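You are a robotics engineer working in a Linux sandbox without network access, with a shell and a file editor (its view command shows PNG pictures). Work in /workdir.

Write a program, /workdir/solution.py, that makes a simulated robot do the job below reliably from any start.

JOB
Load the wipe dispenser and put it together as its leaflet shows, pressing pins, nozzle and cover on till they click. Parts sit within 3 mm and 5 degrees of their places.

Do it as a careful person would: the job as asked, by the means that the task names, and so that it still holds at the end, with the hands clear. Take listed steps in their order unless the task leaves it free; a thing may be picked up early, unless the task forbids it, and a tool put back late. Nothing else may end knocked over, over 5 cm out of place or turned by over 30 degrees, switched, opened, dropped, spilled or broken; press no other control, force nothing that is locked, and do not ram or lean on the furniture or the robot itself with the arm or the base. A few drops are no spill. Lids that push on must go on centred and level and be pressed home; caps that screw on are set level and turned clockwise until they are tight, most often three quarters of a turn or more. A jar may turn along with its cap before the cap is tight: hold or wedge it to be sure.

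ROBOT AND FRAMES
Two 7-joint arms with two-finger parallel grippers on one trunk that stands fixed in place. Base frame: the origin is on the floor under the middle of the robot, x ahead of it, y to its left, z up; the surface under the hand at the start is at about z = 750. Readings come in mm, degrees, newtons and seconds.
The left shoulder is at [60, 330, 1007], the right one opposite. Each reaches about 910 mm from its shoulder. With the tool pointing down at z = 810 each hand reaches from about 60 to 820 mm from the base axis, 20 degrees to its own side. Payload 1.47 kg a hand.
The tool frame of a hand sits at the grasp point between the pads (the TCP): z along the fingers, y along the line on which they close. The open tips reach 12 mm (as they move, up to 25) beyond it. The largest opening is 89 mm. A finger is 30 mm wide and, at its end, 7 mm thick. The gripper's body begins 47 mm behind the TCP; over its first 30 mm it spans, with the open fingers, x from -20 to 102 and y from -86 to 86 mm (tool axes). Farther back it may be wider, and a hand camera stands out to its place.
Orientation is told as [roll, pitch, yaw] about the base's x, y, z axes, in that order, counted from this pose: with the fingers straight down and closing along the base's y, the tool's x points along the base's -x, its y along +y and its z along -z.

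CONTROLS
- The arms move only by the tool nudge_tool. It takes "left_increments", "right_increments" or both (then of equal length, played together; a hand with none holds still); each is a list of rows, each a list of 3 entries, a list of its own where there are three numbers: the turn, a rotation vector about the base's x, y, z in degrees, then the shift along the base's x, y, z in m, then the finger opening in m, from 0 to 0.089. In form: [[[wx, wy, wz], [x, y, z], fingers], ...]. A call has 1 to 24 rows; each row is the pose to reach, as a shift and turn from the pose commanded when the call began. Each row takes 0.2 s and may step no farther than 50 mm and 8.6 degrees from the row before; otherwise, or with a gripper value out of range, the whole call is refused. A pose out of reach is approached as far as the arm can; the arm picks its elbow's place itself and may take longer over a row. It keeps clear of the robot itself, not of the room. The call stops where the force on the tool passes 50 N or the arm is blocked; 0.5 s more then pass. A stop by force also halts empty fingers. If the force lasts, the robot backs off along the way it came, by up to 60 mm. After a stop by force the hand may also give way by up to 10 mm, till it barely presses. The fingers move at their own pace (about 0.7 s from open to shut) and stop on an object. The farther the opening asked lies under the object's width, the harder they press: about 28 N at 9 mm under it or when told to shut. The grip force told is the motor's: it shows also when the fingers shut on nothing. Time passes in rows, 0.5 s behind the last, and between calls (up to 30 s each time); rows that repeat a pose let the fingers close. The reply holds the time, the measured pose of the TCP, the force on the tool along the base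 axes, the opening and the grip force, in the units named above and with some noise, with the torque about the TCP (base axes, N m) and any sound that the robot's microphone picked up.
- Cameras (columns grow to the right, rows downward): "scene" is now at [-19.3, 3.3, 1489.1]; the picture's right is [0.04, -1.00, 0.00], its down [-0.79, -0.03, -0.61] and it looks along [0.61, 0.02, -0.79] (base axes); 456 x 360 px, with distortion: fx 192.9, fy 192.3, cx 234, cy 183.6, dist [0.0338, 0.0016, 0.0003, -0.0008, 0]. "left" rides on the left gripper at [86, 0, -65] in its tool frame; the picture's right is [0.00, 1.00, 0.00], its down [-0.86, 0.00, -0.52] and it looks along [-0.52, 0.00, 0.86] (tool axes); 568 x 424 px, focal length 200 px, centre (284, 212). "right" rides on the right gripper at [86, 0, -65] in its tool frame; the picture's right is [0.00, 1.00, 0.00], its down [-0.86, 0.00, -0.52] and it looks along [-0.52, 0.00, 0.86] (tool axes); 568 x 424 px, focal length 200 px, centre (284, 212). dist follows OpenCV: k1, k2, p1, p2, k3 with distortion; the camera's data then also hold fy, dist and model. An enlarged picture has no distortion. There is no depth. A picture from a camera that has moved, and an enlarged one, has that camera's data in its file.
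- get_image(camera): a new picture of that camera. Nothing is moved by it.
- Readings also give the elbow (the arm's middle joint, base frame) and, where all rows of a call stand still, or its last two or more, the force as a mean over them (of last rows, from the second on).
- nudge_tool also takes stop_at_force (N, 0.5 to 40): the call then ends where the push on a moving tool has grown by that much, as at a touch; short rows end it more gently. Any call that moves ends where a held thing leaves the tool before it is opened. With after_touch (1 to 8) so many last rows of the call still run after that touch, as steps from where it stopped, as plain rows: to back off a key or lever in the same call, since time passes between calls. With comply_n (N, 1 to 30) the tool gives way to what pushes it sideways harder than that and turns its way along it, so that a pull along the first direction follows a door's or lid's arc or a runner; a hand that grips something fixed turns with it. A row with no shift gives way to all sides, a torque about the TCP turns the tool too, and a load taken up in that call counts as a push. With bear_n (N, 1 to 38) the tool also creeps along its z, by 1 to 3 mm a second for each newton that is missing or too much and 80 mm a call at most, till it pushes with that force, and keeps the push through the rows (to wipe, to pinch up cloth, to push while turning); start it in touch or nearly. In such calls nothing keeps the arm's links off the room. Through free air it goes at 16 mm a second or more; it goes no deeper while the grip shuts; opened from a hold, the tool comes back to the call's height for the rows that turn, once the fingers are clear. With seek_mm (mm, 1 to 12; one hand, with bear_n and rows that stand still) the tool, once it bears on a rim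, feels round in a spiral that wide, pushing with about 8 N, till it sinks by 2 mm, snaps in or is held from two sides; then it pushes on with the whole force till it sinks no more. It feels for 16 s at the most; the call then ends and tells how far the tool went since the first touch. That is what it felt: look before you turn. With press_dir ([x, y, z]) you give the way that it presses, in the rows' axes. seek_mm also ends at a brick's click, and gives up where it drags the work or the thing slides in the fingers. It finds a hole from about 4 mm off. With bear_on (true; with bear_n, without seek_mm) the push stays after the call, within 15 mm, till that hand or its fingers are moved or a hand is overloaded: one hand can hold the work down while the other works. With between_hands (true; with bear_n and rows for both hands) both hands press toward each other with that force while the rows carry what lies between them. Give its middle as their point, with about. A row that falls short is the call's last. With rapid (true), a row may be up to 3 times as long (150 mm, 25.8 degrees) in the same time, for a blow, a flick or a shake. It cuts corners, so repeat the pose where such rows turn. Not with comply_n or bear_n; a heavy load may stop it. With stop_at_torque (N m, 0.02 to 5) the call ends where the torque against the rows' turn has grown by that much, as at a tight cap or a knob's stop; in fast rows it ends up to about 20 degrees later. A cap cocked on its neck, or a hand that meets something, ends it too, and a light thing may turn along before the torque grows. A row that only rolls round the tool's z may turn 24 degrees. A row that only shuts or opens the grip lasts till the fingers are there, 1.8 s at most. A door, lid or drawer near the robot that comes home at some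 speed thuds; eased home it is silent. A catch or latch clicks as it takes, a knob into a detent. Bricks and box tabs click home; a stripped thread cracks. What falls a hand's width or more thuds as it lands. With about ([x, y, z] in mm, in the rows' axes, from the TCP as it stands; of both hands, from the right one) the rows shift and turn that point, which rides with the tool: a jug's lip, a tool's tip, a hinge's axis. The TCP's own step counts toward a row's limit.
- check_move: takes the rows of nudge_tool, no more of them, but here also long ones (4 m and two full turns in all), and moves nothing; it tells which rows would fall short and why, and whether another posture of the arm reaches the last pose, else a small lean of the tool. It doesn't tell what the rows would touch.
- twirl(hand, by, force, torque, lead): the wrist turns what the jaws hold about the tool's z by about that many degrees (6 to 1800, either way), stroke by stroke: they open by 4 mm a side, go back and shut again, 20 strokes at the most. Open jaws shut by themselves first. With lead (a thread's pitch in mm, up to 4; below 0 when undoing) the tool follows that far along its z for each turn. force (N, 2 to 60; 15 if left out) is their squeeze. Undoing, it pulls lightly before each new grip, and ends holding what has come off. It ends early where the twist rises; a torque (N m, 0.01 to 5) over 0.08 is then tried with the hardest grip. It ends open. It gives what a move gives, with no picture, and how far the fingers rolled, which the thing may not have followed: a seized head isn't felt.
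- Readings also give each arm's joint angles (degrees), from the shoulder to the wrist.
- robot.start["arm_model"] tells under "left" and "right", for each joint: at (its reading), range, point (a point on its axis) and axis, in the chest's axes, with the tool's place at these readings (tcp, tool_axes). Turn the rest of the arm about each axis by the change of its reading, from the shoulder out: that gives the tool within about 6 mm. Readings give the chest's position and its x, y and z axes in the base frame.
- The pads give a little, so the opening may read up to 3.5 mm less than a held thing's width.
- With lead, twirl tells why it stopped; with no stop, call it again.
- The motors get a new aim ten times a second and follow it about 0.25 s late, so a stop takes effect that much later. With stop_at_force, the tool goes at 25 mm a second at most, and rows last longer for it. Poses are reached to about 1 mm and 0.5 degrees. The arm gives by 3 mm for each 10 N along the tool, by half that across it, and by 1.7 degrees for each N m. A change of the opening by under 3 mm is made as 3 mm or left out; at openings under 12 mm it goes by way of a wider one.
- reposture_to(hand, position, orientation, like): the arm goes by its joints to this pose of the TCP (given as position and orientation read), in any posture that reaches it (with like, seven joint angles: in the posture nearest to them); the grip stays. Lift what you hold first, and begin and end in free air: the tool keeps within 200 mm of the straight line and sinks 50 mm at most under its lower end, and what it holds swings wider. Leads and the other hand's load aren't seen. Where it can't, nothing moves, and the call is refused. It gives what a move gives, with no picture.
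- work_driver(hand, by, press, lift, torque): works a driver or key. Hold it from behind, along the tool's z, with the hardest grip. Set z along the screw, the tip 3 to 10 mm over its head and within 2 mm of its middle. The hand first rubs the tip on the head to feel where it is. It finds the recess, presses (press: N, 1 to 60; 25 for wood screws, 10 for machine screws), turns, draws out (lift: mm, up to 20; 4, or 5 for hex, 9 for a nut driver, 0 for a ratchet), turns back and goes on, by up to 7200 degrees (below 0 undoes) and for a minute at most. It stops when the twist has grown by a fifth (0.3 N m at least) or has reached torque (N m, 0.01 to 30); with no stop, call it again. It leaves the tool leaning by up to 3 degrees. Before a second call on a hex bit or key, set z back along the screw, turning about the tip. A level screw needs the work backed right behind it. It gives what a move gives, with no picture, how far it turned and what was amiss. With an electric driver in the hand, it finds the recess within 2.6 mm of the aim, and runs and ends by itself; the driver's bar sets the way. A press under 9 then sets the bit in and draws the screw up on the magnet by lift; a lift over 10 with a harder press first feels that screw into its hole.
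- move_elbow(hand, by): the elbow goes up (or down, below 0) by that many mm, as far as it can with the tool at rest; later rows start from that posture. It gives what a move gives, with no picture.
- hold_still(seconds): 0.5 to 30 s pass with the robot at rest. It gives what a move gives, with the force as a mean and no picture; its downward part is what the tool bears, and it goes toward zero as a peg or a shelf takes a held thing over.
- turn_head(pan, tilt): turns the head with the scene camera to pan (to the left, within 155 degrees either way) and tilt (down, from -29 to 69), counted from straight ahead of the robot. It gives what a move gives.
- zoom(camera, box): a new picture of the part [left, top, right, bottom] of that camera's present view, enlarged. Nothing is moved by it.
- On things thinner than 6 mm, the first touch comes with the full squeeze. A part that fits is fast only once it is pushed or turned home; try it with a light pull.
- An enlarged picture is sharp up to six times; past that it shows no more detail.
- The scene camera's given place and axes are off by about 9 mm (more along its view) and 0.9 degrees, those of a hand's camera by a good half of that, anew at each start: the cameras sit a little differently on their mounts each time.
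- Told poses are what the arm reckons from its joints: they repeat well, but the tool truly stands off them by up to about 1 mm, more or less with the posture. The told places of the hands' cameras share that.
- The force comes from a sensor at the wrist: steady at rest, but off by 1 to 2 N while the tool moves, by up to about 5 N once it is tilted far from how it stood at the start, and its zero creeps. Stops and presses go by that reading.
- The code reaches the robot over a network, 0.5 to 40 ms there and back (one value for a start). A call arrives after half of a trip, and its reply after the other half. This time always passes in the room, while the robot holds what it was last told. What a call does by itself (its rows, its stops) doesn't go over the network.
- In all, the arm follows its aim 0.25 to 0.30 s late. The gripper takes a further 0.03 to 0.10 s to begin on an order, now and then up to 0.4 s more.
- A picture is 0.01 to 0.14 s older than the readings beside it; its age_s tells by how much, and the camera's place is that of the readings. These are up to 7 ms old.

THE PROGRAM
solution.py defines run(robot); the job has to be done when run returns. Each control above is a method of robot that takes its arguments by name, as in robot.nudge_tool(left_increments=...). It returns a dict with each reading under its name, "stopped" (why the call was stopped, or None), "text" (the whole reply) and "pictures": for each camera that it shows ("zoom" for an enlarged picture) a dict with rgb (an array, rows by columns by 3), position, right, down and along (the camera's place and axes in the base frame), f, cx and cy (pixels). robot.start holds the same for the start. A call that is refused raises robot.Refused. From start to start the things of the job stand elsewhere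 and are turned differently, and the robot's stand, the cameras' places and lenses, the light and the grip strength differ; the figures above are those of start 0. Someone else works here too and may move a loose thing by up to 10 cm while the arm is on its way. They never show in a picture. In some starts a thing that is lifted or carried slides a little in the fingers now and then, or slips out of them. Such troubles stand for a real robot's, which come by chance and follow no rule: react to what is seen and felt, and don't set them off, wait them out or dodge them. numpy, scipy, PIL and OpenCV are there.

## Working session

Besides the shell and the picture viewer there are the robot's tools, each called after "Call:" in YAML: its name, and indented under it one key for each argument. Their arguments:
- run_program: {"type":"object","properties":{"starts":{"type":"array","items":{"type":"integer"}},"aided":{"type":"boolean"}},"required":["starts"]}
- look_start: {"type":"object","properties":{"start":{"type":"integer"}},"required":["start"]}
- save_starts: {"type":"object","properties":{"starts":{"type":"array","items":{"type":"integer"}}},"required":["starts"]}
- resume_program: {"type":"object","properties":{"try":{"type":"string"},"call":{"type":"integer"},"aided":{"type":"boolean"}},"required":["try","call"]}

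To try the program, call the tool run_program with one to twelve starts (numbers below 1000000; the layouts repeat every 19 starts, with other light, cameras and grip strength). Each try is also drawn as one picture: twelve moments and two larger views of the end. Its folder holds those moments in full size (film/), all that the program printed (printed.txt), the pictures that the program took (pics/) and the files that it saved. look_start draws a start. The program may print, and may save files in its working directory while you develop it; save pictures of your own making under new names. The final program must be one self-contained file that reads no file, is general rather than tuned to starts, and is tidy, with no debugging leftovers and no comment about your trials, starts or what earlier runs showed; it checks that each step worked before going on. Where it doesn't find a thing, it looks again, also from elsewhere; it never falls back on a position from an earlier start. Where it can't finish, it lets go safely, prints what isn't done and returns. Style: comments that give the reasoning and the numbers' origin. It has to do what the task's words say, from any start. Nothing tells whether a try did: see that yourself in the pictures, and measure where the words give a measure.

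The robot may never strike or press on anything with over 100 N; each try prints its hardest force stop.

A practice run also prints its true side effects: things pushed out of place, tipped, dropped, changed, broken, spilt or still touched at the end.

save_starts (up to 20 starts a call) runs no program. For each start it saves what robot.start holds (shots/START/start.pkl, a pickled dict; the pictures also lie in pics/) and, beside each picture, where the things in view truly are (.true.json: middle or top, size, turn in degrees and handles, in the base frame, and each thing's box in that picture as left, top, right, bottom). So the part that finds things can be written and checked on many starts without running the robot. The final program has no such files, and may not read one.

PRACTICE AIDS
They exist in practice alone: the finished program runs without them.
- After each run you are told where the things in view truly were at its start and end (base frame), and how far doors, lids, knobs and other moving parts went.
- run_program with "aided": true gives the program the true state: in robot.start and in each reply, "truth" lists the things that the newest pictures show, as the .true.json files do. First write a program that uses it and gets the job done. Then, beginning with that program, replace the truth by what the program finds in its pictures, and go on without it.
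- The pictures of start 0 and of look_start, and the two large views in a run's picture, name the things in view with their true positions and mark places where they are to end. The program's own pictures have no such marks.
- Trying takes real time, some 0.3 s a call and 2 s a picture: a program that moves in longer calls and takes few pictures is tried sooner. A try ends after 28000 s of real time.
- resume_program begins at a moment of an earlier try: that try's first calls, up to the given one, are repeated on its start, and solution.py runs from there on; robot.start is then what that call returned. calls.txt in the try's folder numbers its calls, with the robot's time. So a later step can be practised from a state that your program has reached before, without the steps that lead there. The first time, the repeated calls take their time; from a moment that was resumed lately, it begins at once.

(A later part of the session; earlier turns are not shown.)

```bash
cd /workdir && cat src/i_job.py
```

```text
# ---------------------------------------------------------------- the job

TRIES = 8
# Where to try a part, in steps of its play along the case's x and y, while it finds no way in.
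PROBES = [(0, 0), (0, 0), (0, 1), (0, -1), (1, 0), (-1, 0), (1, 1), (-1, -1), (1, -1), (-1, 1)]


def seated(shape, T, seat):
    """Whether a part at T is in its seat, or needs only a push from above to get there."""
    shift = offset(seat, T)[0]
    lean, swing = angle(T[:3, 2], UP), angle(T[:3, 0], seat[:3, 0])
    if shape in STANDING:
        return norm(shift[:2]) < 2.5 and lean < 10 and shift[2] < STANDING[shape] + 3
    return (norm(shift[:2]) < 2.8 and lean < 3.5 and min(swing, 180 - swing) < 4
            and shift[2] < {WINDOW: 46}.get(shape, 3))


class Job:
    def __init__(self, robot):
        self.arms = [Arm(robot, side) for side in ('left', 'right')]
        self.scene = Scene(self.arms)
        self.eyes, self.planner = Eyes(self.scene), Planner(self.scene)
        self.refused = robot.Refused
        self.todo = list(STEPS)
        self.placed = None  # the part of the present step, once it is let go at its seat

    @property
    def carrier(self):
        return next((arm for arm in self.arms if arm.held), None)

    def survey(self):
        wanted = [shape for shape, _ in self.todo]
        for part in (self.placed, self.carrier and self.carrier.held):
            if part:
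                wanted.remove(part.shape)
        self.eyes.survey(wanted, self.todo[0])

    # ------------------------------------------------------------ taking and letting go

    def sight(self, arm, part, earlier=()):
        """Measures a loose part anew in an enlarged shot, together with earlier ones."""
        shape, T, others = part.shape, part.pose, self.scene.screens([part])
        shot = arm.look(around(shape, T, 6 if earlier else 14))
        lean = angle(T[:3, 2], UP) % 90
        slack, axes = (TIPPED if 2 < lean < 88 else LEVEL), np.eye(3)
        if shape is WINDOW and T[2, 2] > 0.98:
            slack, axes = SLOTTED, levelled(T, 0)[:3, :3]
        if earlier:  # two views tell the height as well
            slack = np.maximum(slack, (0, 0, 1.5, 0, 0, 0))
            T, share = fit(shape, T, [shot, *earlier], slack, others, 2, axes=axes)
        else:
            T, share = fit(shape, T, [shot], slack, others, shift=8, axes=axes)
            if share < 0.8:
                at = apply(T, shape.middle + 6 * (shape is PIN) * UP)
                T, share = max((T, share), locate(self.scene, shape, shot, at, heading(T[:3, 0]), others),
                               key=lambda result: result[1])
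        mark(shot, shape, T, share)  #DEV
        log('near' if earlier else 'far', T, share)  #DEV
        if share < 0.5:
            self.eyes.doubt(part)
            raise Retry(f'the {shape.name} is not where it was')
        part.put(T)
        return shot

    def pick(self, parts, goal):
        """Takes one of the parts, if possible so that it can go straight to goal."""
        plan = self.planner.choose(parts, goal)
        for _ in range(3):
            if plan is None:
                self.drag(parts)
                raise Retry(f'the {parts[0].shape.name} lies where the fingers do not fit')
            part, arm, grasp, T = plan
            log('pick', part.shape.name, arm.side, T @ DOWN, grasp.width, grasp.wide, grasp.short)  #DEV
            arm.order = grasp.wide
            self.planner.failed.append((arm, T))  # till the hand has got there
            self.eyes.go(arm, T @ pose((0, 0, -HOVER)))
            self.planner.failed.pop()
            far = self.sight(arm, part)
            T = self.planner.adjust(arm, part, grasp, T)
            if T is not None:
                break
            plan = self.planner.choose(parts, goal)
        else:
            self.eyes.doubt(part)
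            raise Retry(f'no grasp on the {part.shape.name} holds good at a close look')
        arm.order = grasp.wide
        self.eyes.go(arm, T @ pose((0, 0, -28)))
        hold = inverse(part.pose) @ T
        self.sight(arm, part, [far])
        T = part.pose @ hold
        self.planner.failed.append((arm, T))
        arm.align(T @ pose((0, 0, -20)), 1.0)
        for _ in range(2):  # the force reading alone may end a move, as it is 1 to 2 N off
            if arm.feel(offset(arm.aim, T)[0], 3, 4.0) and norm(offset(arm.tool, T)[0]) > 1.5:
                log('touch at pick', offset(arm.tool, T)[0])  #DEV
                continue
            break
        if norm(offset(arm.tool, T)[0]) > 3:
            self.eyes.doubt(part, 150)
            raise Retry(f'the fingers met something beside the {part.shape.name}')
        arm.grip(grasp.shut)
        log('gripped', arm.opening, arm.squeeze, offset(arm.tool, T)[0])  #DEV
        if not max(grasp.width - 5, grasp.shut + 1) < arm.opening < grasp.width + 3:
            arm.grip(grasp.wide)
            self.eyes.doubt(part)
            raise Retry(f'the fingers missed the {part.shape.name}')
        self.planner.failed.pop()
        # The fingers draw the part to their middle and square; along them it stays as it lay.
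        shift, turn = offset(np.eye(4), inverse(arm.tool) @ T)
        arm.taken = pose(shift * (1, 0, 1), pitch=turn[1]) @ inverse(grasp.tool)
        part.holder, part.local = arm, arm.taken
        arm.held, arm.grasp = part, grasp
        arm.glide(raised(arm.aim, 40), 10)
        return arm

    def drag(self, parts):
        """Draws one of the parts into the open: at 4 N the rubber fingertips hold it better
        than the board does. In any case the parts are then looked for anew."""
        plan = next(((part, *way) for part in parts if (way := self.planner.to_drag(part))), None)
        if plan:
            part, arm, T, shift = plan
            log('drag', part.shape.name, part.pose, shift)  #DEV
            arm.order = 0
            self.eyes.go(arm, raised(T, 60))
            self.sight(arm, part)
            arm.glide(raised(T, 25))
            if arm.feel(-30 * UP, 1.5, 2):
                arm.play([arm.aim] * 2 + line(arm.aim, moved(arm.aim, shift), 8), bear_n=4,
                         press_dir=[0, 0, -1])
                arm.aim = arm.tool
                part.put(moved(part.pose, shift))
            arm.glide(raised(arm.aim, 70), 15)
        for part in parts:
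            self.eyes.doubt(part, 150)
        self.planner.failed = []

    def in_hand(self, arm):
        """Measures how the part lies between the fingers: it may have slid, or swung about them."""
        part, shape = arm.held, arm.held.shape
        shot = arm.look(around(shape, part.pose, 10))
        slack, swings = (1, 1, 2, 1, 2.5, 1), (0, -10, 10, -20, 20)
        if shape in (PAD, NOZZLE):
            shape = shape.squashed(part.local[1, :3], arm.opening / arm.grasp.width)
        elif arm.grasp.width == WINDOW.size[1]:  # seen edge on, it shows no more than a slide
            slack, swings = (0.3, 0.15, 4, 0.15, 0.3, 0.15), (0,)
        pinch = pose((0, 0, tip_reach(arm.opening) - 6))
        best, most = None, 0.45
        for swing, slide in itertools.product(swings, (0, 4, 8)):
            guess = arm.tool @ pinch @ pose(pitch=swing) @ inverse(pinch) @ arm.taken
            T, share = fit(shape, raised(guess, -slide), [shot], slack, axes=arm.tool[:3, :3])
            if share - 0.1 * bool(swing) > most + 0.03:
                best, most = T, share - 0.1 * bool(swing)
            if most > 0.9:
                break
        if best is not None:
            mark(shot, part.shape, best, most)  #DEV
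            part.put(best, arm)
        log('in hand', apply(part.local, shape.middle) - apply(arm.taken, shape.middle), offset(arm.taken, part.local)[1], most)  #DEV

    def release(self, arm, play=8):
        part, arm.held = arm.held, None
        part.put(part.pose)
        arm.grip(max(arm.grasp.width + play, 14))
        arm.glide(raised(arm.aim, 70), 15)

    def lay_down(self, arm, goal):
        """Lays the held part on a free place of the board, ready to be taken to goal."""
        part, shape = arm.held, arm.held.shape
        self.in_hand(arm)
        T = self.planner.stopover(arm, part, arm.grasp, goal)
        self.eyes.go(arm, raised(T, 30))
        if arm.feel(-30 * UP, 3) and arm.tool[2, 3] - T[2, 3] > 6:
            self.planner.taken.append(part.middle)
            for other in self.scene.loose():
                if norm(other.middle - part.middle) < 200:
                    self.eyes.doubt(other)
            raise Retry(f'something lies where the {shape.name} was to go')
        if topples(shape, arm.grasp):
            self.release(arm, 60)
            self.eyes.doubt(part)
            return
        self.release(arm)
        # It comes to rest on the side that is lowest.
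        down = part.pose[:3, 1 if shape is WINDOW else 2]
        level = down * (1, 1, 0) if shape is PIN else np.sign(down[2]) * UP
        T = moved(part.pose, turn=np.cross(down, level) / max(norm(np.cross(down, level)), 1e-9) * angle(down, level))
        part.put(settle(shape, T, -UP, self.scene.ground()))
        log('staged', part.pose)  #DEV

    # ------------------------------------------------------------ setting in

    def insert(self, arm, seat):
        """Sets the held part in at its seat. False if that can't be done with the present hold."""
        scene, eyes = self.scene, self.eyes
        part, shape, short = arm.held, arm.held.shape, arm.grasp.short
        rim = {PIN: LID_TOP, NOZZLE: COLLAR_TOP, COVER: COLLAR_TOP + 9}.get(shape, CASE_TOP) - seat[2, 3]
        play = {WINDOW: 0.8, PIN: 1.5}.get(shape, 2.0)  # what clearance and chamfers forgive
        # From this height over its seat on, a part is guided and can be let go.
        enough = {WINDOW: 44, PAD: 8, REFILL: 8, PLATE: 8}.get(shape, rim - 2.5)

        def target(height, probe=(0, 0)):
            return scene.case.pose @ moved(seat, (*np.multiply(probe, play), height)) @ inverse(part.local)

        def plan(seats):
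            """Of these seats, which are alike, the one that the hand gets to best."""
            tools = [scene.case.pose @ raised(S, short + 2) @ inverse(part.local) for S in seats]
            put = self.planner.best(arm, tools, (arm.grasp.width, arm.grasp.width + 8), [part], 3, 70)
            return put and next((S,) for S, T in zip(seats, tools) if T is put[1])

        for probe in PROBES:
            if not (chosen := plan(alike(shape, seat))):
                return False
            seat = chosen[0]
            # Seen from two heights with the hand turned as it will be, the seat and the part
            # share the errors of camera and arm, which then cancel. The first look is from as
            # steeply above as the arm allows.
            looks = [moved(target(rim + up), -target(0)[:3, 0] * (aside, aside, 0))
                     for up, aside in ((70, 40), (34, 40), (20, 40), (34, 0), (12, 0))[shape is not PIN:]]
            eyes.go(arm, next((T for T in looks if scene.room_at(arm, T) > 4), looks[-1]))
            self.in_hand(arm)
            shots = [eyes.top_shot(arm)]
            if not eyes.track(shots):
                eyes.retrieve_case()
                continue
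            if not plan([seat]):
                continue
            arm.glide(target(rim + 10))
            self.in_hand(arm)
            if shape in (WINDOW, *STANDING):
                eyes.track(shots + [eyes.top_shot(arm)], 0)
            arm.align(target(rim + 4, probe), 0.4 * play)
            log('aligned', probe, offset(arm.tool, target(rim + 4, probe))[0])  #DEV
            height = self.lower(arm, target(0)[2, 3], short, rim, enough)
            if height < enough:
                self.release(arm, 20 if shape is PIN else 8)  # a pin may sway
                stands = shape in STANDING or (shape is WINDOW and height > 2)
                part.put(scene.case.pose @ raised(seat, height * stands), scene.case)
                self.placed = part
                return True
            arm.glide(raised(arm.aim, rim + 10 - height), 10)
        return False

    def lower(self, arm, home, short, rim, enough):
        """Lowers the held part by touch; returns how far it then is over its seat.

        home is the tool's height with the part in its seat. Under the rim, rubbing may end
        a move early, so it goes on with a little more force."""
        arm.clicks, zero, shape = 0, arm.force, arm.held.shape
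        for force in (3, 5, 8):
            try:
                arm.feel((home + (short or -3.5) - arm.tool[2, 3]) * UP, 2, force)
            except Slipped:
                if arm.tool[2, 3] - home > enough:
                    raise
                return arm.tool[2, 3] - home
            height = arm.tool[2, 3] - home
            log('lowered', arm.held.shape.name, bool(arm.stopped), height, arm.force)  #DEV
            if height < (enough if shape is PIN else short + 2.5) or (force > 3 and height > rim - 2):
                break
        # A pin that merely stands in its hole may topple out. It takes 6 to 10 N to make it stick.
        if shape is PIN and height < enough:
            for push in arm.bear_down(zero):
                if push > 13 or arm.tool[2, 3] - home < short + 0.7:
                    break
            height = arm.tool[2, 3] - home
            log('stuck', height, push)  #DEV
            arm.play([arm.tool] * 2)
        return height

    def lose(self, part):
        """Forgets where a part is; it will be looked for where it was last."""
        self.eyes.doubt(part)
        self.placed = None

    def check(self, arm, seat):
        """Looks whether the part that was let go stands in its seat: from where the hand is,
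        and, if that leaves a doubt, from other sides."""
        scene, part = self.scene, self.placed
        for yaw, tilt in ((None, None), (25, 12), (115, -14), (205, 38)):
            if yaw and not self.eyes.view(arm, part.middle, 200, (yaw, yaw + 30), (tilt, 12, -5, 28)):
                continue
            if part.shape is LID:  # it hides the case's rim, and may have drawn the case along
                scene.lid = part
                self.eyes.track([self.eyes.top_shot(arm)])
                scene.lid = None
            home = scene.case.pose @ seat
            # A window that was let go high in its grooves may have slid down by itself.
            slid = part.shape is WINDOW and part.pose[2, 3] > home[2, 3] + 3
            for guess in (part.pose, home) if slid else (part.pose,):
                T, share = self.eyes.in_case(arm, part.shape, guess, [part])
                if share > 0.65 and seated(part.shape, T, home):
                    return T
        self.lose(part)
        raise Retry(f'the {part.shape.name} does not sit right')

    def steady(self, pin):
        """Lays one hand's shut fingertips on the lid, ready to hold it down. Returns that arm."""
        if not (found := self.planner.to_steady(pin)):
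            return None
        arm, T = found
        arm.order = 0
        self.eyes.go(arm, raised(T, 14))
        arm.feel(-20 * UP, 2)
        self.scene.active = None  # it stays while the other hand works
        return arm

    def push_home(self, part, seat, helper):
        """Presses a part down with the shut fingertips: till it clicks, or, if it has no click, till
        it is felt to stand on its seat. Returns the arm and how high the part then is over its seat."""
        shape = part.shape
        point = apply(part.pose, (shape.size[2] + 8) * UP)
        arms = [a for a in self.arms if a is not helper]
        if not (found := self.planner.to_touch(part, point, arms, (0, 6, 12))):
            raise Retry(f'the {shape.name} cannot be reached')
        arm, over = found
        home = over[2, 3] - point[2] + apply(self.scene.case.pose @ seat, shape.size[2] * UP)[2]
        arm.order = 0
        self.eyes.go(arm, raised(over, 10))
        arm.align(over, 0.8)
        zero = arm.force
        arm.feel((home - 2 - over[2, 3]) * UP, 2)
        if helper:  # only now, as a stop at a touch takes the push off both hands
            helper.bear(15)
        for push in arm.bear_down(zero):
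            height, clicked = arm.tool[2, 3] - home, any(a.clicks for a in self.arms)
            if push > (41 if shape in STANDING else 12) or height < -4:
                break
            if clicked and height < 1.5 and push > (15 if height < 0.5 else 22):
                break
        arm.lift(50)
        return arm, height

    def press(self, part, seat):
        """Presses a part home, and looks whether it is.

        A pin sits only 9 mm inside the case's foot, where the jolt of its snap can tip the
        light case out from under the finger. So the other hand holds the far half down."""
        helper = self.steady(part) if part.shape is PIN else None
        try:
            arm, height = self.push_home(part, seat, helper)
        finally:
            if helper:
                helper.lift(50)
                self.scene.park(helper)
        part.put(self.scene.case.pose @ raised(seat, height * (height > 2)), self.scene.case)
        if height < -2.5:
            self.lose(part)
            raise Retry(f'the {part.shape.name} is not in its seat')
        self.check(arm, seat)
        if height > 2:
            raise Retry(f'the {part.shape.name} does not go home')

    def step(self):
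        """Does the first of the steps that are still to do, going on from where it has got to."""
        shape, seat = self.todo[0]
        for _ in range(5):
            goal = self.scene.case.pose @ seat
            if self.eyes.doubts or not (self.placed or self.carrier or self.scene.loose(shape)):
                self.survey()
            for part in self.scene.loose(shape):
                if seated(shape, part.pose, goal):  # it has fallen into place
                    part.put(part.pose, self.scene.case)
                    self.placed = part
            if self.placed:
                break
            if not (self.carrier or self.scene.loose(shape)):
                raise Retry(f'no {shape.name} is to be seen')
            arm = self.carrier or self.pick(self.scene.loose(shape), goal)
            if arm.grasp.final and self.insert(arm, seat):
                seen = self.check(arm, seat)
                if shape in (WINDOW, *STANDING):  # it is pressed where it stands
                    self.placed.put(seen, self.scene.case)
            else:
                self.lay_down(arm, goal)
        if not self.placed:
            raise Retry(f'the {shape.name} does not go in')
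        if shape in STANDING or (shape is WINDOW and self.placed.local[2, 3] > seat[2, 3] + 1):
            self.press(self.placed, seat)
        if shape is LID:
            self.scene.lid = self.placed
        self.placed = None
        for arm in self.arms:
            arm.clicks = 0
        self.todo.pop(0)

    def secure(self):
        """A pin that lies at the board's edge, or beside the board, may roll off the table at
        the first jolt. It is laid in a safe place before anything else is touched."""
        goal = self.scene.case.pose @ next(seat for shape, seat in STEPS if shape is PIN)
        if not self.carrier:
            self.survey()
        for _ in range(4):
            risky = [p for p in self.scene.loose(PIN) if abs(p.pose[2, 2]) < 0.7
                     and self.scene.inset(apply(p.pose, 21 * UP)) < 12]
            if not (risky or self.carrier):
                break
            self.lay_down(self.carrier or self.pick(risky, goal), goal)

    # ------------------------------------------------------------ keeping at it

    def recover(self, trouble):
        arm = self.scene.active
        if arm is None:
            return
        if isinstance(trouble, Slipped):
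            arm = self.carrier
            self.lose(arm.held)
            arm.held = None
        # Up, over whatever may lie there now, but no farther than the arm reaches with ease.
        arm.aim, chain = arm.tool, arm.chain
        way = line(arm.aim, raised(arm.aim, max(TABLE_TOP + 190 - arm.aim[2, 3], 0)), 15)
        least = min(chain.ease(arm.joints), 0) - 5
        arm.play(list(itertools.takewhile(lambda T: chain.ease(chain.solve(T, arm.joints)) > least, way)))

    def persist(self, action):
        """Does the action, starting anew after each trouble."""
        trouble = None
        for _ in range(TRIES):
            try:
                if trouble:
                    self.recover(trouble)
                return action()
            except (Retry, self.refused) as error:
                trouble = error
                log('RETRY', trouble)  #DEV
        raise Retry(trouble)

    def let_go(self):
        """Puts down what a hand still holds: on a free place or, failing that, right below."""
        arm = self.carrier
        if arm is None:
            return
        try:
            self.lay_down(arm, self.scene.case.pose @ self.todo[0][1])
        except Retry:
            if arm.held:
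                arm.feel((TABLE_TOP - arm.aim[2, 3]) * UP, 3)
                self.release(arm)

    def withdraw(self):
        self.let_go()
        for arm in sorted(self.arms, key=lambda a: a is not self.scene.active):
            self.scene.park(arm)


def run(robot):
    job = Job(robot)
    try:
        job.persist(job.eyes.prepare)
        job.persist(job.secure)
        while job.todo:
            job.persist(job.step)
        print('The dispenser is loaded and put together.')
    except Retry as trouble:
        print(f'Stopped: {trouble}. Not done:', ', '.join(shape.name for shape, _ in job.todo))
    try:
        job.persist(job.withdraw)
    except Retry as trouble:
        print(f'The hands are not parked: {trouble}.')
```

```bash
cd /workdir && cat src/a_base.py src/d_arm.py src/e_scene.py
```

```text
"""Loads and assembles the wipe dispenser in the order of its leaflet:
pad, two refills, weight plate, two windows, lid, four pins, nozzle, cover.

Every part goes through the same cycle: find it by colour, fit its model to the
edges in enlarged pictures, plan a grasp that is free at both ends, measure how
it lies in the hand, set it in by touch, and look whether it sits.
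Units are mm, degrees and N; poses are 4x4 matrices in the base frame.
"""
import copy
import itertools
import re
from functools import cached_property, lru_cache

import cv2
import numpy as np
from scipy.spatial import ConvexHull
from scipy.spatial.transform import Rotation


class Retry(Exception):
    """A step went wrong in a way that a fresh look and a new try may mend."""


class Slipped(Retry):
    """The part that a hand carried is no longer in it."""


# ---------------------------------------------------------------- poses

UP = np.array([0.0, 0.0, 1.0])


def pose(at=(0, 0, 0), roll=0, pitch=0, yaw=0):
    out = np.eye(4)
    out[:3, :3] = Rotation.from_euler('xyz', [roll, pitch, yaw], degrees=True).as_matrix()
    out[:3, 3] = at
    return out


def apply(T, points):
    return np.asarray(points, float) @ T[:3, :3].T + T[:3, 3]


def inverse(T):
    return np.linalg.inv(T)


def moved(T, shift=(0, 0, 0), turn=(0, 0, 0)):
    """T shifted along, and turned in place about, the base's axes (turn: rotation vector)."""
    out = T.copy()
    out[:3, :3] = Rotation.from_rotvec(np.radians(turn)).as_matrix() @ T[:3, :3]
    out[:3, 3] += shift
    return out


def offset(A, B):
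    """The shift and turn for which moved(A, shift, turn) is B."""
    turn = Rotation.from_matrix(B[:3, :3] @ A[:3, :3].T).as_rotvec(degrees=True)
    return B[:3, 3] - A[:3, 3], turn


def raised(T, height):
    return moved(T, height * UP)


def norm(v):
    return float(np.linalg.norm(v))


def angle(u, v):
    return float(np.degrees(np.arccos(np.clip(np.dot(u, v) / norm(u) / norm(v), -1, 1))))


def heading(v):
    return float(np.degrees(np.arctan2(v[1], v[0])))


def levelled(T, height):
    return pose((*T[:2, 3], height), yaw=heading(T[:3, 0]))


DOWN = pose(pitch=180)  # the tool's axes at the told orientation [0, 0, 0]


# ---------------------------------------------------------------- arms

class Chain:
    """An arm's joints, for planning. Plans keep the third joint at 0, and so the elbow up."""

    EASY = np.array([20.0, 10, 0, 100, 0, 70, 0])
    # Inside these the arm keeps off the head, is not stretched, and has its wrist bent.
    # Near the last joint's end (175) the robot would swing its elbow far out instead.
    LOW = np.array([-100, -100, -100, 35, -100, 15, -158])
    HIGH = np.array([80, 100, 100, 177, 100, 160, 158])

    def __init__(self, start, side):
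        model = start['arm_model'][side]
        chest, self.tool = np.eye(4), np.eye(4)
        chest[:3] = np.transpose([*start['chest axes'], start['chest position']])
        self.tool[:3] = np.transpose([*model['tool_axes'], model['tcp']])
        self.tool = chest @ self.tool
        self.at, self.points = np.array(model['at']), apply(chest, model['point'])
        self.axes = np.array(model['axis']) @ chest[:3, :3].T
        self.axes /= np.linalg.norm(self.axes, axis=1, keepdims=True)
        self.skew = np.array([np.cross(np.eye(3), axis) for axis in self.axes])
        self.shoulder = self.points[0]

    def place(self, joints):
        """The tool's pose, and a point on each joint's axis with its direction."""
        a = np.radians(joints - self.at)[:, None, None]
        steps = np.tile(np.eye(4), (7, 1, 1))
        steps[:, :3, :3] += np.sin(a) * self.skew + (1 - np.cos(a)) * self.skew @ self.skew
        steps[:, :3, 3] = self.points - np.einsum('ijk,ik->ij', steps[:, :3, :3], self.points)
        frames = np.array(list(itertools.accumulate(steps, np.matmul)))
        turned = [np.einsum('ijk,ik->ij', frames[:, :3, :3], v) for v in (self.points, self.axes)]
        return frames[-1] @ self.tool, turned[0] + frames[:, :3, 3], turned[1]

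    def solve(self, T, near=None):
        """The joints that give the tool pose T, by damped Newton steps; None if there are none."""
        joints = self.EASY.copy() if near is None else np.array(near, float)
        free = [0, 1, 3, 4, 5, 6]
        if near is None:  # face the target, and roll the tool about right
            tool, _, axes = self.place(joints)
            joints[0] += axes[0, 2] * (heading(T[:3, 3] - self.shoulder)
                                       - heading(tool[:3, 3] - self.shoulder))
            tool, _, axes = self.place(joints)
            joints[6] = offset(tool, T)[1] @ axes[6]
        for _ in range(25):
            tool, points, axes = self.place(joints)
            shift, turn = offset(tool, T)
            if norm(shift) < 0.2 and norm(turn) < 0.1:
                return (joints + 180) % 360 - 180 if near is None else joints
            J = np.vstack([np.cross(axes, tool[:3, 3] - points).T / 300, axes.T])[:, free]
            error = np.r_[np.degrees(shift / 300), turn]
            step = np.linalg.solve(J.T @ J + 1e-4 * np.eye(6), J.T @ error)
            joints[free] += step * min(1, 25 / np.abs(step).max())
            if joints[3] < 15:  # the elbow is straight, and still the arm is too short
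                break
        return None

    def ease(self, joints):
        """Degrees that the joints stay inside their comfortable range; below 0 outside it."""
        return -99.0 if joints is None else np.minimum(joints - self.LOW, self.HIGH - joints).min()

    def links(self, joints):
        """Points along the forearm and the wrist."""
        points = self.place(joints)[1]
        return np.vstack([np.linspace(points[3], points[4], 7), np.linspace(points[4], points[6], 3)])

    @lru_cache(maxsize=8)
    def solids(self, joints, opening):
        """The whole arm as an obstacle to the other one."""
        T = self.place(joints)[0]
        return [(SHOULDER, pose(self.shoulder)), (fingers(opening), T), (PALM, T),
                *((LINK, pose(point)) for point in self.links(joints)[:-1])]


def line(A, B, step=40.0):
    """Poses from A (left out) to B, within a row's limits of 50 mm and 8.6 degrees."""
    shift, turn = offset(A, B)
    n = int(np.ceil(max(norm(shift) / step, norm(turn) / 8, 0.01)))
    return [moved(A, shift * k / n, turn * k / n) for k in range(1, n + 1)]


class Arm:
    """Moves, readings and pictures of one arm. `aim` follows the pose that is commanded."""

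    def __init__(self, robot, side):
        self.robot, self.side = robot, side
        self.chain = Chain(robot.start, side)
        self.focal = robot.start['pictures'][side]['f']
        self.mount = MOUNT
        self.held, self.grasp = None, None  # the part between the fingers, and how it was taken
        self.taken = None  # the part's pose in the tool frame when the fingers had shut
        self.clicks = 0
        outward = np.sign(self.chain.shoulder[1])
        # It waits out of the other arm's way, with its camera turned outward.
        self.rest = pose((350, outward * 350, 1040), yaw=-outward * 90) @ DOWN
        self.rest_joints = self.chain.solve(self.rest)
        self.note(robot.start)
        self.aim, self.order = self.tool, min(self.opening, 89)

    def note(self, reply):
        def reading(name):
            return reply.get(f'{self.side}_{name}')

        self.tool = pose(reading('position'), *reading('orientation')) @ DOWN
        self.force = np.array(reading('mean force') or reading('wrist_force'))
        self.opening, self.squeeze = reading('grip_width'), reading('gripper_force')
        self.joints = np.array(reading('joint angles'))
        self.stopped = reply['stopped']
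        self.text = reply['text']  #DEV
        self.clicks += bool(re.search('heard:.*(snap|click)', reply['text']))

    def watch(self):
        """Fingers that have lost their part close to the opening that was asked."""
        if self.held and (self.opening < self.order + 1 or 'left the tool' in (self.stopped or '')):
            raise Slipped(f'the {self.held.shape.name} slipped out of the fingers')

    def play(self, poses, **options):
        """Moves through the poses. Returns False if the robot stopped on the way."""
        for first in range(0, len(poses), 22):  # 22 rows of 8 degrees stay under half a turn
            batch = poses[first:first + 22]
            rows = [[turn.tolist(), (shift / 1000).tolist(), self.order / 1000]
                    for shift, turn in (offset(self.aim, T) for T in batch)]
            self.note(self.robot.nudge_tool(**{f'{self.side}_increments': rows}, **options))
            self.aim = self.tool if self.stopped else batch[-1]
            trace(self, len(rows), options)  #DEV
            self.watch()
            if self.stopped:
                return False
        return True

    def follow(self, poses):
        """Moves through free air and comes to rest at the last pose."""
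        if not self.play(poses + [poses[-1]] * 2):
            raise Retry(f'the {self.side} arm was stopped: {self.stopped}')
        # After a stop the commanded pose is known only to half a millimetre. Each move ends
        # with a scatter of that size, so a third of what is missing is put down to the aim.
        shift, turn = offset(self.aim, self.tool)
        if norm(shift) > 4 or norm(turn) > 2.5:
            self.aim = self.tool
            log(self.text)  #DEV
            raise Retry(f'the {self.side} arm fell short by {norm(shift):.0f} mm')
        self.aim = moved(self.aim, shift / 3, turn / 3)

    def glide(self, target, step=40.0):
        self.follow(line(self.aim, target, step))

    def align(self, target, within):
        """Glides to target, and comes in anew while the tool ends more than `within` mm aside.

        The joints ignore very small steps, hence the detour."""
        self.glide(target)
        for _ in range(4):
            if norm(offset(self.tool, target)[0][:2]) <= within:
                break
            self.follow([moved(target, (1.5, 1.5, 1.5), (0.8, 0.8, 0.8))] * 2 + [target])

    def feel(self, shift, step, force=3.0):
        """Moves by shift in rows of `step` mm till something pushes back. True at a touch.

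        The robot stops 0.25 s late and the arm is as stiff as 3 N/mm, so rows of 2 mm
        (10 mm/s) add some 7 N to the force."""
        return not self.play(line(self.aim, moved(self.aim, shift), step), stop_at_force=force)

    def bear_down(self, zero):
        """Presses harder and harder, by some 2.3 N a step, and yields the push before each step.

        zero: the force reading in free air. Sideways forces are let off as they come."""
        touch, before = self.tool, 0.0
        outward = (touch[:3, 3] - self.chain.shoulder) * (1, 1, 0)
        for _ in range(40):
            push = self.force - zero
            log('press', self.tool[2, 3], push, offset(touch, self.tool)[0][:2], self.clicks > 0)  #DEV
            yield push[2]
            # Under load the arm gives way outward, by 0.27 mm a newton, and would tip the part.
            aside = (0.6 * offset(self.tool, touch)[0] + push / 8
                     - 0.27 * max(push[2] - before, 0) * outward / norm(outward))
            before = push[2]
            self.play([moved(self.aim, (*aside[:2], -2))] * 3)

    def bear(self, force):
        """From a light touch, presses on till it bears with about that force, and stays so."""
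        level = self.tool[2, 3]
        for push in self.bear_down(self.force):
            if push > force or self.tool[2, 3] < level - 5:
                break

    def lift(self, height):
        """Eases off what the tool bears on, and rises. A stop of the other arm may have eased
        it off already, so the aim is then taken anew from the reading."""
        clear = raised(self.tool, height)
        self.play(line(self.aim, self.tool, 10) + line(self.tool, clear) + [clear] * 2)
        self.aim = self.tool

    def grip(self, opening):
        self.order = float(np.clip(opening, 0, 89))
        self.play([self.aim] * 4)

    def swing(self, target, joints):
        """Goes to target by the joints. Unlike long runs of rows, over which the elbow wanders
        outward, this ends in the very posture that the planning assumes."""
        told = Rotation.from_matrix((target @ DOWN)[:3, :3]).as_euler('xyz', degrees=True)
        try:
            self.note(self.robot.reposture_to(hand=self.side, position=target[:3, 3].tolist(),
                                              orientation=told.tolist(), like=joints.tolist()))
        except self.robot.Refused:  # the same way is then gone in rows
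            way = [self.chain.place(q)[0] for q in np.linspace(self.joints, joints, 16)[1:-1]]
            log('swing refused', target @ DOWN, joints)  #DEV
            return self.follow([T for ends in zip([self.aim, *way], [*way, target]) for T in line(*ends)])
        self.aim = self.tool if self.stopped else target
        trace(self, 0, 'reposture')  #DEV
        self.watch()
        if self.stopped:
            raise Retry(f'the {self.side} arm was stopped: {self.stopped}')

    def look(self, points=None, screens=()):
        """A picture, enlarged to just hold the points; six times is as sharp as it gets."""
        corner, size = np.zeros(2), PICTURE.astype(float)
        if points is not None:
            local = apply(inverse(self.tool @ self.mount), points)
            uv = PICTURE / 2 + self.focal * local[:, :2] / np.maximum(local[:, 2:], 1)
            low, high = np.clip([uv.min(0), uv.max(0)], 0, PICTURE)
            size = PICTURE * np.clip(max((high - low) / PICTURE), 1 / 6, 1)
            corner = np.clip((low + high - size) / 2, 0, PICTURE - size)
        reply = self.robot.zoom(camera=self.side, box=[*corner.tolist(), *(corner + size).tolist()])
        shot = Shot(reply['pictures']['zoom'], self, [(fingers(round(self.opening)), self.tool), *screens])
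        keep(shot, reply)  #DEV
        return shot
# ---------------------------------------------------------------- the scene and free ways

class Part:
    """A part of the kit. Its pose is told in the frame of its holder: the case once it is
    set in, an arm while it is carried, and the base frame (no holder) while it lies loose."""

    def __init__(self, shape, T):
        self.shape, self.local, self.holder = shape, T, None

    @property
    def pose(self):
        if self.holder is None:
            return self.local
        return (self.holder.tool if isinstance(self.holder, Arm) else self.holder.pose) @ self.local

    def put(self, T, holder=None):
        self.holder, self.local = holder, np.eye(4)
        self.local = inverse(self.pose) @ T
        self.local[:3, :3] = Rotation.from_matrix(self.local[:3, :3]).as_matrix()  # no drift in scale

    @property
    def middle(self):
        return apply(self.pose, self.shape.middle)


def gap(points, solids, most):
    """The least distance from the points to the solids, up to `most`."""
    low, high = points.min(0) - most, points.max(0) + most
    for shape, T in solids:
        middle = apply(T, shape.middle)
        if norm(np.clip(middle, low, high) - middle) < shape.span:
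            most = min(most, shape.distance(T, points).min())
    return most


AMPLE = 15.0  # a gap that needs no more care


class Scene:
    """What is known of the room, and the poses and ways that are free in it."""

    def __init__(self, arms):
        self.arms, self.board, self.parts = arms, None, []
        self.case, self.lid = None, None  # the lid once it is on
        self.active = None  # the arm that is out; the other one waits

    def loose(self, shape=None):
        return [p for p in self.parts if p.holder is None and p is not self.case
                and p.shape is (shape or p.shape)]

    def inset(self, at):
        """How far a point lies inside the board's edges."""
        return (BOARD.size[:2] / 2 - np.abs(apply(inverse(self.board), at)[:2])).min()

    def ground(self):
        if self.board is None:
            return [(TABLE, pose((0, 0, TABLE_TOP)))]
        return [(BOARD, self.board), (TABLE, raised(self.board, -BOARD_THICKNESS))]

    def things(self, but=()):
        """The parts that are not in a hand, and the fixtures on the board."""
        solids = [(p.shape, p.pose) for p in self.parts
                  if p not in but and not isinstance(p.holder, Arm)]
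        if self.board is not None:
            solids += [(RACK, self.board @ RACK_ON_BOARD), (STANDS, self.board)]
        return solids

    def assembly(self):
        return [(p.shape, p.pose) for p in self.parts if self.case in (p, p.holder)]

    def screens(self, but=()):
        """What may hide a part. The board counts as lower, to leave the parts on it their foot."""
        return self.things(but) + [(BOARD, raised(self.board, -1.5))]

    def walls(self):
        if self.board is None:
            return []
        return [(LEAFLET, self.board @ LEAFLET_ON_BOARD), (CLUTTER, self.board)]

    def other(self, arm):
        """The solids of the other arm. If that one is out, it is parked before this one moves."""
        other = next(a for a in self.arms if a is not arm)
        parked = other is self.active
        return other.chain.solids(tuple(other.rest_joints if parked else other.joints),
                                  89 if parked else round(other.opening))

    def room(self, arm, T, joints, opening, but=(), load=None, skim=False):
        """The free room around a hand at T, less what each of its parts should keep anyway.

        The fingers are modelled closely, and with `skim` they may come as near to the level
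        ground as they like; palm and links are known less well. The robot itself refuses to
        bring its arms within some 10 mm of each other, so they keep 20 mm apart."""
        things, ground, other = self.things(but) + self.walls(), self.ground(), self.other(arm)
        tips, palm = apply(T, finger_points(round(opening))), apply(T, PALM_POINTS)
        links, own = arm.chain.links(joints), [(SHOULDER, pose(arm.chain.shoulder))]
        checks = [(tips, things + own, 0), (palm, things + own + ground, 4), (links, things + ground, LINK_RADIUS),
                  (tips, other, 20), (palm, other, 20), (links, other, LINK_RADIUS + 20)]
        if load is not None:
            checks.append((apply(T @ load.local, load.shape.skin), things + ground + other, 0))
        return min(gap(tips, ground, AMPLE) * (100 if skim else 1),
                   *(gap(points, solids, AMPLE + keep) - keep for points, solids, keep in checks))

    def room_at(self, arm, T):
        """The room for the arm as it is, with its load, at T; below 0 if T is hard to reach."""
        joints = arm.chain.solve(T)
        if arm.chain.ease(joints) < 0:
            return -1.0
        return self.room(arm, T, joints, arm.order, load=arm.held)

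    def travel(self, arm, target):
        """Moves the arm to target: straight if that is short and free; else up and in as far
        as needed, across by the joints, and down. Low ways come first, as a part may slip."""
        chain, goal = arm.chain, arm.chain.solve(target)
        if goal is None:
            raise Retry(f'the {arm.side} arm cannot reach that far')

        def room(T, joints):
            return self.room(arm, T, joints, arm.order, load=arm.held)

        def leg(A, B, joints):
            """The room on a straight line, which need not be ampler than at its ends."""
            spare = AMPLE - min(room(A, joints), room(B, joints))
            return min(room(T, joints) for T in line(A, B, 20)) + spare

        if np.abs(goal - arm.joints).max() < 30 and leg(arm.aim, target, goal) > AMPLE - 1:
            return arm.glide(target)
        best, most = None, 3.0
        for height, pull in ((110, 0), (150, 0), (190, 0), (170, 60), (220, 60), (220, 140),
                             (290, 140), (290, 220)):
            vias = []
            for T in (arm.aim, target):
                inward = (chain.shoulder - T[:3, 3]) * (1, 1, 0)
                inward *= np.clip(norm(inward) - 330, 0, pull) / norm(inward)
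                vias.append(moved(T, inward + max(TABLE_TOP + height - T[2, 3], 0) * UP))
            first, last = chain.solve(vias[0], arm.joints), chain.solve(vias[1], goal)
            if min(chain.ease(first), chain.ease(last)) < -10:
                continue
            steps = np.linspace(first, last, int(np.abs(last - first).max() / 5) + 6)
            least = min(leg(arm.aim, vias[0], first), leg(vias[1], target, last),
                        *(room(chain.place(q)[0], q) for q in steps))
            if least > most:
                best, most = (vias, last), least
            if least > AMPLE - 1:
                break
        if best is None:
            raise Retry(f'no free way for the {arm.side} arm')
        (up, over), last = best
        if norm(offset(arm.aim, up)[0]) > 1:
            arm.glide(up)
        arm.swing(over, last)
        arm.glide(target)

    def park(self, arm):
        """Takes an arm out of the way, past the other one wherever that is."""
        active, self.active = self.active, arm
        self.travel(arm, arm.rest)
        self.active = None if active is arm else active


def settle(shape, T, way, under):
    """T slid along the unit vector `way` till the shape rests on the solids under it."""
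    T = moved(T, -30 * way)
    for _ in range(12):
        T = moved(T, way * gap(apply(T, shape.skin), under, 30))
    return T


def view_pose(point, distance, yaw, tilt):
    """The tool pose from which the camera sees point 12 degrees off the tool's axis, which is
    midway between the picture's edge and the fingers. At a tilt of 12 it looks straight down."""
    T = pose(pitch=tilt, yaw=yaw) @ DOWN
    T[:3, 3] = point - apply(T, MOUNT[:3, 3] + distance * pose(pitch=-12)[:3, 2])
    return T
```

```bash
cd /workdir && cat src/g_plan.py
```

```text
# ---------------------------------------------------------------- grasps and plans

class Grasp:
    """A pinch across a part; `tool` is the tool's pose in the part's frame.

    end: the middle of the fingertips, along the part's x and over its origin.
    tilt: about the line on which they close.  twin: the hand is turned half round.
    play: how much wider than the part they stand on the way in.
    frame: the frame in which these are told, if not the part's own.
    short: how far over its seat the part has to be let go. None if it can't be set in
    with this grasp, which then only serves to lay it down anew."""

    def __init__(self, width, shut, end, tilt, frame=np.eye(4), twin=False, play=16, cost=0.0, short=None):
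        self.tool = (frame @ pose((end[0], 0, end[1]), pitch=tilt) @ DOWN
                     @ pose((0, 0, -tip_reach(width)), yaw=180 * twin))
        self.frame, self.width, self.shut, self.wide = frame, width, shut, width + play
        self.short, self.final = short, short is not None
        self.cost = cost + (16 - play) / 4


@lru_cache(maxsize=None)
def grasps(shape):
    """The shape's grasps, cheapest first."""
    def upright(width, shut, low, leans, frames=(np.eye(4),), cost=0, short=0):
        """leans: pairs of a tilt, taken both ways, and how far the fingertips then move aside to
        stay in the case's cut-outs or on the part. Their lowest corner lies `low` over the origin."""
        return [Grasp(width, shut, (-aside, low + 15 * abs(np.sin(np.radians(tilt)))), tilt, frame,
                      play=play, cost=cost + abs(tilt) / 8 + abs(aside) / 9, short=short)
                for tilt, aside in sorted({(s * t, s * a) for t, a in leans for s in (1, -1)})
                for frame in frames for play in (16, 8)]

    def edges(places, axis):
        """Frames whose z points out of a slab's edge and whose y lies along its thickness."""
        return [pose(at) @ axis @ pose(yaw=yaw) for at in places for yaw in (0, 180)]

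    slight, steep = ((0, 0), (10, 5)), ((0, 0), (15, 10), (25, 10))
    # Sponge, wipes and rubber are squeezed with a few newtons only, by aiming just under their width.
    if shape is PAD or shape is REFILL:
        (length, width, height), give, low = shape.size, *((6, 2.5) if shape is PAD else (2, 4))
        found = upright(width, width - give, low, slight)
        # One that has fallen may be free only near an end, or stand on an edge.
        found += upright(width, width - give, low, (*steep, (42, 10)),
                         [pose((x, 0, 0)) for x in range(-60, 61, 15)], short=None)
        frames = (edges([(x, width / 2 - 16, height / 2) for x in (-45, 0, 45)], pose(roll=-90))
                  + edges([(length / 2 - 18, 0, height / 2)], pose(pitch=90) @ pose(yaw=90)))
        found += upright(height, height - give, 0, steep, frames, 4, short=None)
    elif shape is PLATE:
        found = upright(24, 0, 4.5, (*slight, (20, 5)))
        found += upright(68, 0, 4.5, steep, [pose(yaw=90)], 2, short=None)  # its collar from end to end
    elif shape is WINDOW:
        found = upright(4, 0, 46, slight)
        # Lying flat, it is taken across its width with a corner of each finger, 10 mm from its top.
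        # The other corners then meet the case's rim before the window is home.
        for tilt, cost in ((45, 2), (35, 2.5), (55, 3)):
            across, down = 15 * pose(yaw=tilt)[:2, 0]
            found += [Grasp(55, 0, (2.8 - across, 49 - down), -tilt, pose(yaw=90), play=play, cost=cost,
                            short=14 + 2 * down) for play in (16, 8)]
        # To lay it down anew, also from above either way, or by a side edge.
        for width, yaw in ((55, 90), (59, 0)):
            frames = [pose((0, -2, 29.5), roll=-90) @ pose(yaw=yaw + a) @ pose((x, 0, 0))
                      for a in (0, 180) for x in (0, -14, 14)]
            found += upright(width, 0, 0.4, slight, frames, short=None)
        found += upright(4, 0, 0, steep, edges([(15, 0, 29.5)], pose(pitch=90)), 3, short=None)
    elif shape is LID:
        found = upright(48, 0, 13.5, steep, [pose(yaw=yaw) for yaw in range(0, 180, 15)])
    elif shape is NOZZLE:
        found = upright(38, 33, 9.5, steep, short=3) + upright(38, 33, 5, [(45, 3)], short=None)
    elif shape is COVER:
        found = upright(18, 0, 15.5, steep, short=3) + upright(48, 0, 3, [(45, 3)], short=None)
    else:
        # A pin lies with its x axis down, 8 mm over the ground. To go in, it is held by the head
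        # with fingers that lean by 30 to 45 degrees, and so keep off both the ground and the lid.
        found = [Grasp(16, 0, end, tilt, play=play, cost=cost, short=8.5) for play in (16, 8)
                 for end, tilt, cost in (((-3.9, 16), -37, 0), ((-2.5, 17.6), -45, 1), ((-5, 15.3), -30, 0.5))]
        # Standing on its head, it is taken by the shank, at an angle that lets it be laid down.
        found += [Grasp(7.2, 0, end, tilt, twin=tilt < -135, play=play, cost=1)
                  for play in (16, 8) for end, tilt in (((5, 3), -125), ((-1, 6), -145))]
        # Lying, it can also be taken from above: across the head or from end to end. Between
        # case and rack that takes leaning fingers, and the pin near one of their corners.
        leans = ((0, 0), (0, 10), (0, 13), (15, 4), (15, 12), (30, 7), (30, 13), (42, 8), (42, 13))
        for width, along, yaws, cost in ((16, 20.5, (0, 180), 0), (27, 13.5, (90, -90), 1),
                                         (18, 20.5, (22, -22, 158, -158), 5)):
            frames = [pose((8, 0, along), pitch=-90) @ pose(yaw=yaw) for yaw in yaws]
            found += upright(width, 0, 0.7, leans, frames, cost, short=None)
        shank = [pose((8, 0, along), pitch=-90) @ pose(yaw=yaw) for yaw in (0, 180) for along in (-0.5, -7)]
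        found += upright(7.2, 0, 0.7, [(0, 0), (20, 0)], shank, 2, short=None)
    return sorted(found, key=lambda grasp: grasp.cost)


def alike(shape, T):
    """The poses in which a part looks the same as at T. A round one that leans, or lies,
    gets one with its x axis pointing downhill."""
    if shape is WINDOW and T[2, 2] < 0.9:
        return [T @ end @ pose(yaw=yaw) for end in (pose(), pose((0, 0, 59), roll=180)) for yaw in (0, 180)]
    if not shape.round:
        return [T, T @ pose(yaw=180)]
    spin = heading(-T[2, :2])
    lying = abs(T[2, 2]) < 0.4
    return [T @ pose(yaw=spin + step) for step in range(0, 1 if lying else 360, 15)]


def topples(shape, grasp):
    """A slab that is held by its faces can't be laid flat, only stood aslant and let topple."""
    return shape in SLABS and grasp.width == shape.size.min()


def resting(shape, grasp):
    """How a part is turned when it is laid down."""
    if topples(shape, grasp):
        return pose(roll=25) @ inverse(grasp.frame)
    return {PIN: pose(pitch=90), WINDOW: pose(roll=90)}.get(shape, pose())


def touching(point, lean, side, yaw):
    """The tool pose with the shut fingertips on a point, leaning toward the heading `side`."""
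    return (pose(point + 10 * np.sin(np.radians(lean)) * UP, yaw=side) @ pose(pitch=lean)
            @ pose(yaw=yaw) @ DOWN @ pose((0, 0, -tip_reach(0))))


HOVER = 100  # from how far back along the tool a part is first looked at


class Planner:
    """Chooses among arms, grasps and the poses in which a part is alike."""

    def __init__(self, scene):
        self.scene = scene
        self.failed = []  # (arm, tool pose) pairs that came to nothing, and aren't tried again
        self.taken = []  # places at which something unseen was felt to lie

    def best(self, arm, poses, openings, but, enough, rise, back=0):
        """Of these tool poses the one with the most room and the easiest reach: (score, pose).

        The hand must be able to come from `back` along its own axis, and to `rise` straight up.
        More room than `enough` counts no more. None if no pose is free."""
        found, most = None, -np.inf
        solved = [(arm.chain.solve(T), T) for T in poses if T[2, 2] < -0.4 and not any(
            a is arm and max(map(norm, offset(T, F))) < 6 for a, F in self.failed)]
        for joints, T in sorted(solved, key=lambda pair: -arm.chain.ease(pair[0])):
            bonus = min(arm.chain.ease(joints), 30) / 8
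            if bonus < 0 or enough + bonus <= most:
                break
            room = min(self.scene.room(arm, T, joints, opening, but, skim=True) for opening in openings)
            if room < 0.5 or min(room, enough) + bonus <= most:
                continue
            way = [raised(T, rise), T @ pose((0, 0, -back))]
            if min(arm.chain.ease(arm.chain.solve(W, joints)) for W in way) < 0:
                continue
            way += [raised(T, 25)] + [T @ pose((0, 0, -d)) for d in (12, 30, 60) if d < back]
            room = min(room, enough, *(self.scene.room(arm, W, joints, max(openings), but, skim=True)
                                       for W in way))
            if room >= 0.5 and room + bonus > most:
                found, most = (room + bonus, T), room + bonus
        return found

    def to_take(self, arm, part, grasp, T=None):
        poses = [A @ grasp.tool for A in alike(part.shape, part.pose if T is None else T)]
        return self.best(arm, poses, (grasp.wide, grasp.width), [part], 6, 60, HOVER)

    def adjust(self, arm, part, grasp, planned):
        """The planned tool pose, moved along with a part that was measured anew; None if it isn't free."""
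        T = min((A @ grasp.tool for A in alike(part.shape, part.pose)), key=lambda T: norm(offset(planned, T)[1]))
        if norm(offset(planned, T)[1]) < 20 and self.best(arm, [T], (grasp.wide, grasp.width), [part], 6, 60, 30):
            return T
        return None

    def to_put(self, arm, part, tool, width, T):
        """How to let go of a part at T; `tool` is the tool's pose in the part's frame."""
        return self.best(arm, [A @ tool for A in alike(part.shape, T)], (width, width + 8), [part], 3, 72)

    def choose(self, parts, goal, arms=None):
        """The best (part, arm, grasp, tool pose) to pick with: one that also brings the part to
        goal if there is any, else one to lay it down anew."""
        arms = arms or self.scene.arms
        puts = {}
        for direct in (True, False):
            found, most = None, -np.inf
            for grasp, arm, part in itertools.product(grasps(parts[0].shape), arms, parts):
                # The hand on the part's side of the board has the shorter way.
                cost = grasp.cost + norm((part.middle - arm.chain.shoulder)[1]) / 300
                if (direct and not grasp.final) or 9.75 + 6.75 * direct - cost <= most:
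                    continue
                if direct and (arm, grasp) not in puts:
                    puts[arm, grasp] = self.to_put(arm, part, grasp.tool, grasp.width, raised(goal, grasp.short))
                put = puts[arm, grasp] if direct else (0,)
                take = put and 9.75 + put[0] - cost > most and self.to_take(arm, part, grasp)
                if take and take[0] + put[0] - cost > most:
                    found, most = (part, arm, grasp, take[1]), take[0] + put[0] - cost
            if found:
                return found
        return None

    def to_touch(self, part, point, arms, leans=(0,), shift=(0, 0, 0)):
        """The arm and the tool pose that put the shut fingertips on a point, free to move on by shift."""
        arms = sorted(arms, key=lambda a: a is not self.scene.active)
        for lean, arm in itertools.product(leans, arms):
            poses = [touching(point, lean, side, yaw) for side in range(0, 360, 45 if lean else 360)
                     for yaw in range(0, 360, 30 if lean else 20)]
            while found := self.best(arm, poses, (0,), [part], 6, 60):
                if all(self.best(arm, [moved(found[1], np.multiply(k, shift))], (0,), [part], 1, 60)
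                       for k in (1, 0.5)):
                    return arm, found[1]
                poses = [T for T in poses if T is not found[1]]
        return None

    def to_steady(self, pin):
        """The arm and the tool pose that hold the lid down between its collar and the far pins,
        leaning away from the hand that presses this one. None if there is no such pose."""
        scene = self.scene
        end = np.sign(pin.local[0, 3])
        point, away = apply(scene.case.pose, (-48 * end, 0, LID_TOP)), -end * scene.case.pose[:3, 0]
        arm = max(scene.arms, key=lambda a: a.chain.shoulder @ away)
        for lean in (30, 20, 40):
            poses = [touching(point, lean, heading(away), yaw) for yaw in (90, 110, 180, 250, 270)]
            if found := self.best(arm, poses, (0,), [scene.lid], 6, 60):
                return arm, found[1]
        return None

    def to_drag(self, part):
        """How to draw a part by its top into the open and toward the robot: (arm, tool pose, shift), or None."""
        scene, shape = self.scene, part.shape
        others = scene.things([part])
        # If need be, it may push other loose parts aside, but no pin, which would roll away.
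        firm = scene.things([part] + [p for p in scene.loose() if p.shape is not PIN])
        firm.append((LEAFLET, scene.board @ LEAFLET_ON_BOARD))

        def space(shift, solids=firm):
            return gap(apply(moved(part.pose, shift), shape.skin), solids, 50)

        def worth(shift):
            """It is enough if one end gets free. Past x = 600 the arms reach down only in few ways."""
            ends = apply(moved(part.pose, shift), shape.middle + np.outer((-0.4, 0.4), (shape.size[0], 0, 0)))
            return (max(gap(end[None], others, 80) for end in ends) + min(scene.inset(part.middle + shift), 40)
                    + 3 * min(space(shift, others), 0) - norm(shift) / 8 - max(part.middle[0] + shift[0] - 600, 0) / 2)

        # On its way it may graze something by 3 mm: it then turns about the fingertips.
        shifts = [pose(yaw=yaw)[:3, 0] * way for yaw in range(0, 360, 10) for way in (35, 70, 110, 150)]
        shifts = [shift for shift in shifts if scene.inset(part.middle + shift) > 20 and space(shift) > 0
                  and all(space(k * shift) > min(space(0 * UP), 0) - 3 for k in np.linspace(0.1, 0.9, 9))]
        for shift in sorted(shifts, key=worth, reverse=True)[:12]:
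            # The lid's middle is open.
            for along in ((0, 40, -40) if shape.span > 60 else (0,))[shape is LID:]:
                point = apply(part.pose, shape.middle + (along, 0, 0))
                point[2] += 100 * (1 - shape.crossing(part.pose, point + 100 * UP, point[None], 0.1)[0])
                if touch := self.to_touch(part, point, scene.arms, (0, 15, 30), shift):
                    return (*touch, shift)
        return None

    def stopover(self, arm, part, grasp, goal):
        """A tool pose at which to lay the held part on the board, so that it can be taken to goal
        from there; failing that, any free one."""
        scene, shape, tool, width = self.scene, part.shape, inverse(part.local), grasp.width
        rest = resting(shape, grasp)
        if shape is PIN:  # spun so that the fingers stand level on either side
            tool = pose(yaw=-heading(tool[:2, 2])) @ tool
        finals = [g for g in grasps(shape) if g.final and g.wide == g.width + 16][:6]
        finals = [(a, g) for a in scene.arms for g in finals
                  if self.to_put(a, part, g.tool, g.width, raised(goal, g.short))]
        things, margin = scene.things(), shape.span + 15
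        places = grid(np.arange(-240, 241, 40), np.linspace(margin - 160, 160 - margin, 7)).reshape(-1, 3)
        places = [at for at in apply(scene.board, places)
                  if all(norm((at - point)[:2]) > margin + 40 for point in self.taken)]
        places.sort(key=lambda at: (  # roomy ones first, then near ones
            -gap(at[None] + 8 * UP, things, margin + 20), norm((at - part.middle)[:2])))
        spare = None
        for at in places[:14]:
            for yaw in range(0, 360, 360 if shape.round and shape is not PIN else 30):
                T = pose(yaw=yaw) @ rest
                T = settle(shape, moved(T, at + 50 * UP - apply(T, shape.middle)), -UP, scene.ground())
                if gap(apply(T, shape.skin), things, AMPLE) < AMPLE:
                    continue
                # Fingers that reach under the part keep it that much off the ground.
                lowest = min(apply(T @ tool, finger_points(round(w)))[:, 2].min() for w in (width, width + 8))
                put = self.to_put(arm, part, tool, width, raised(T, max(at[2] + 0.3 - lowest, 0)))
                if put and (topples(shape, grasp)
                            or any((self.to_take(a, part, g, T) or (0,))[0] > 7 for a, g in finals)):
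                    return put[1]
                spare = put[1] if put and spare is None else spare
        if spare is None:
            raise Retry(f'there is no place to lay the {shape.name} down')
        return spare


# The leaflet's order, with each part's seat in the case's frame. Pad, refills and plate
# stack on the floor; the lid's ribs reach 6 mm, pins 16 mm and the nozzle's plug 8 mm down.
STEPS = [(PAD, pose((0, 0, CASE_FLOOR))), (REFILL, pose((0, 0, CASE_FLOOR + 10))),
         (REFILL, pose((0, 0, CASE_FLOOR + 26))), (PLATE, pose((0, 0, CASE_FLOOR + 42))),
         (WINDOW, pose((0, GROOVE, CASE_FLOOR))), (WINDOW, pose((0, -GROOVE, CASE_FLOOR))),
         (LID, pose((0, 0, CASE_TOP - 6))), *[(PIN, pose((*hole, LID_TOP - 16))) for hole in HOLES],
         (NOZZLE, pose((0, 0, COLLAR_TOP - 8))), (COVER, pose((0, 0, COLLAR_TOP)))]
STANDING = {PIN: 11.5, NOZZLE: 4.5, COVER: 6}  # the parts that click, and how high they stand till then
```

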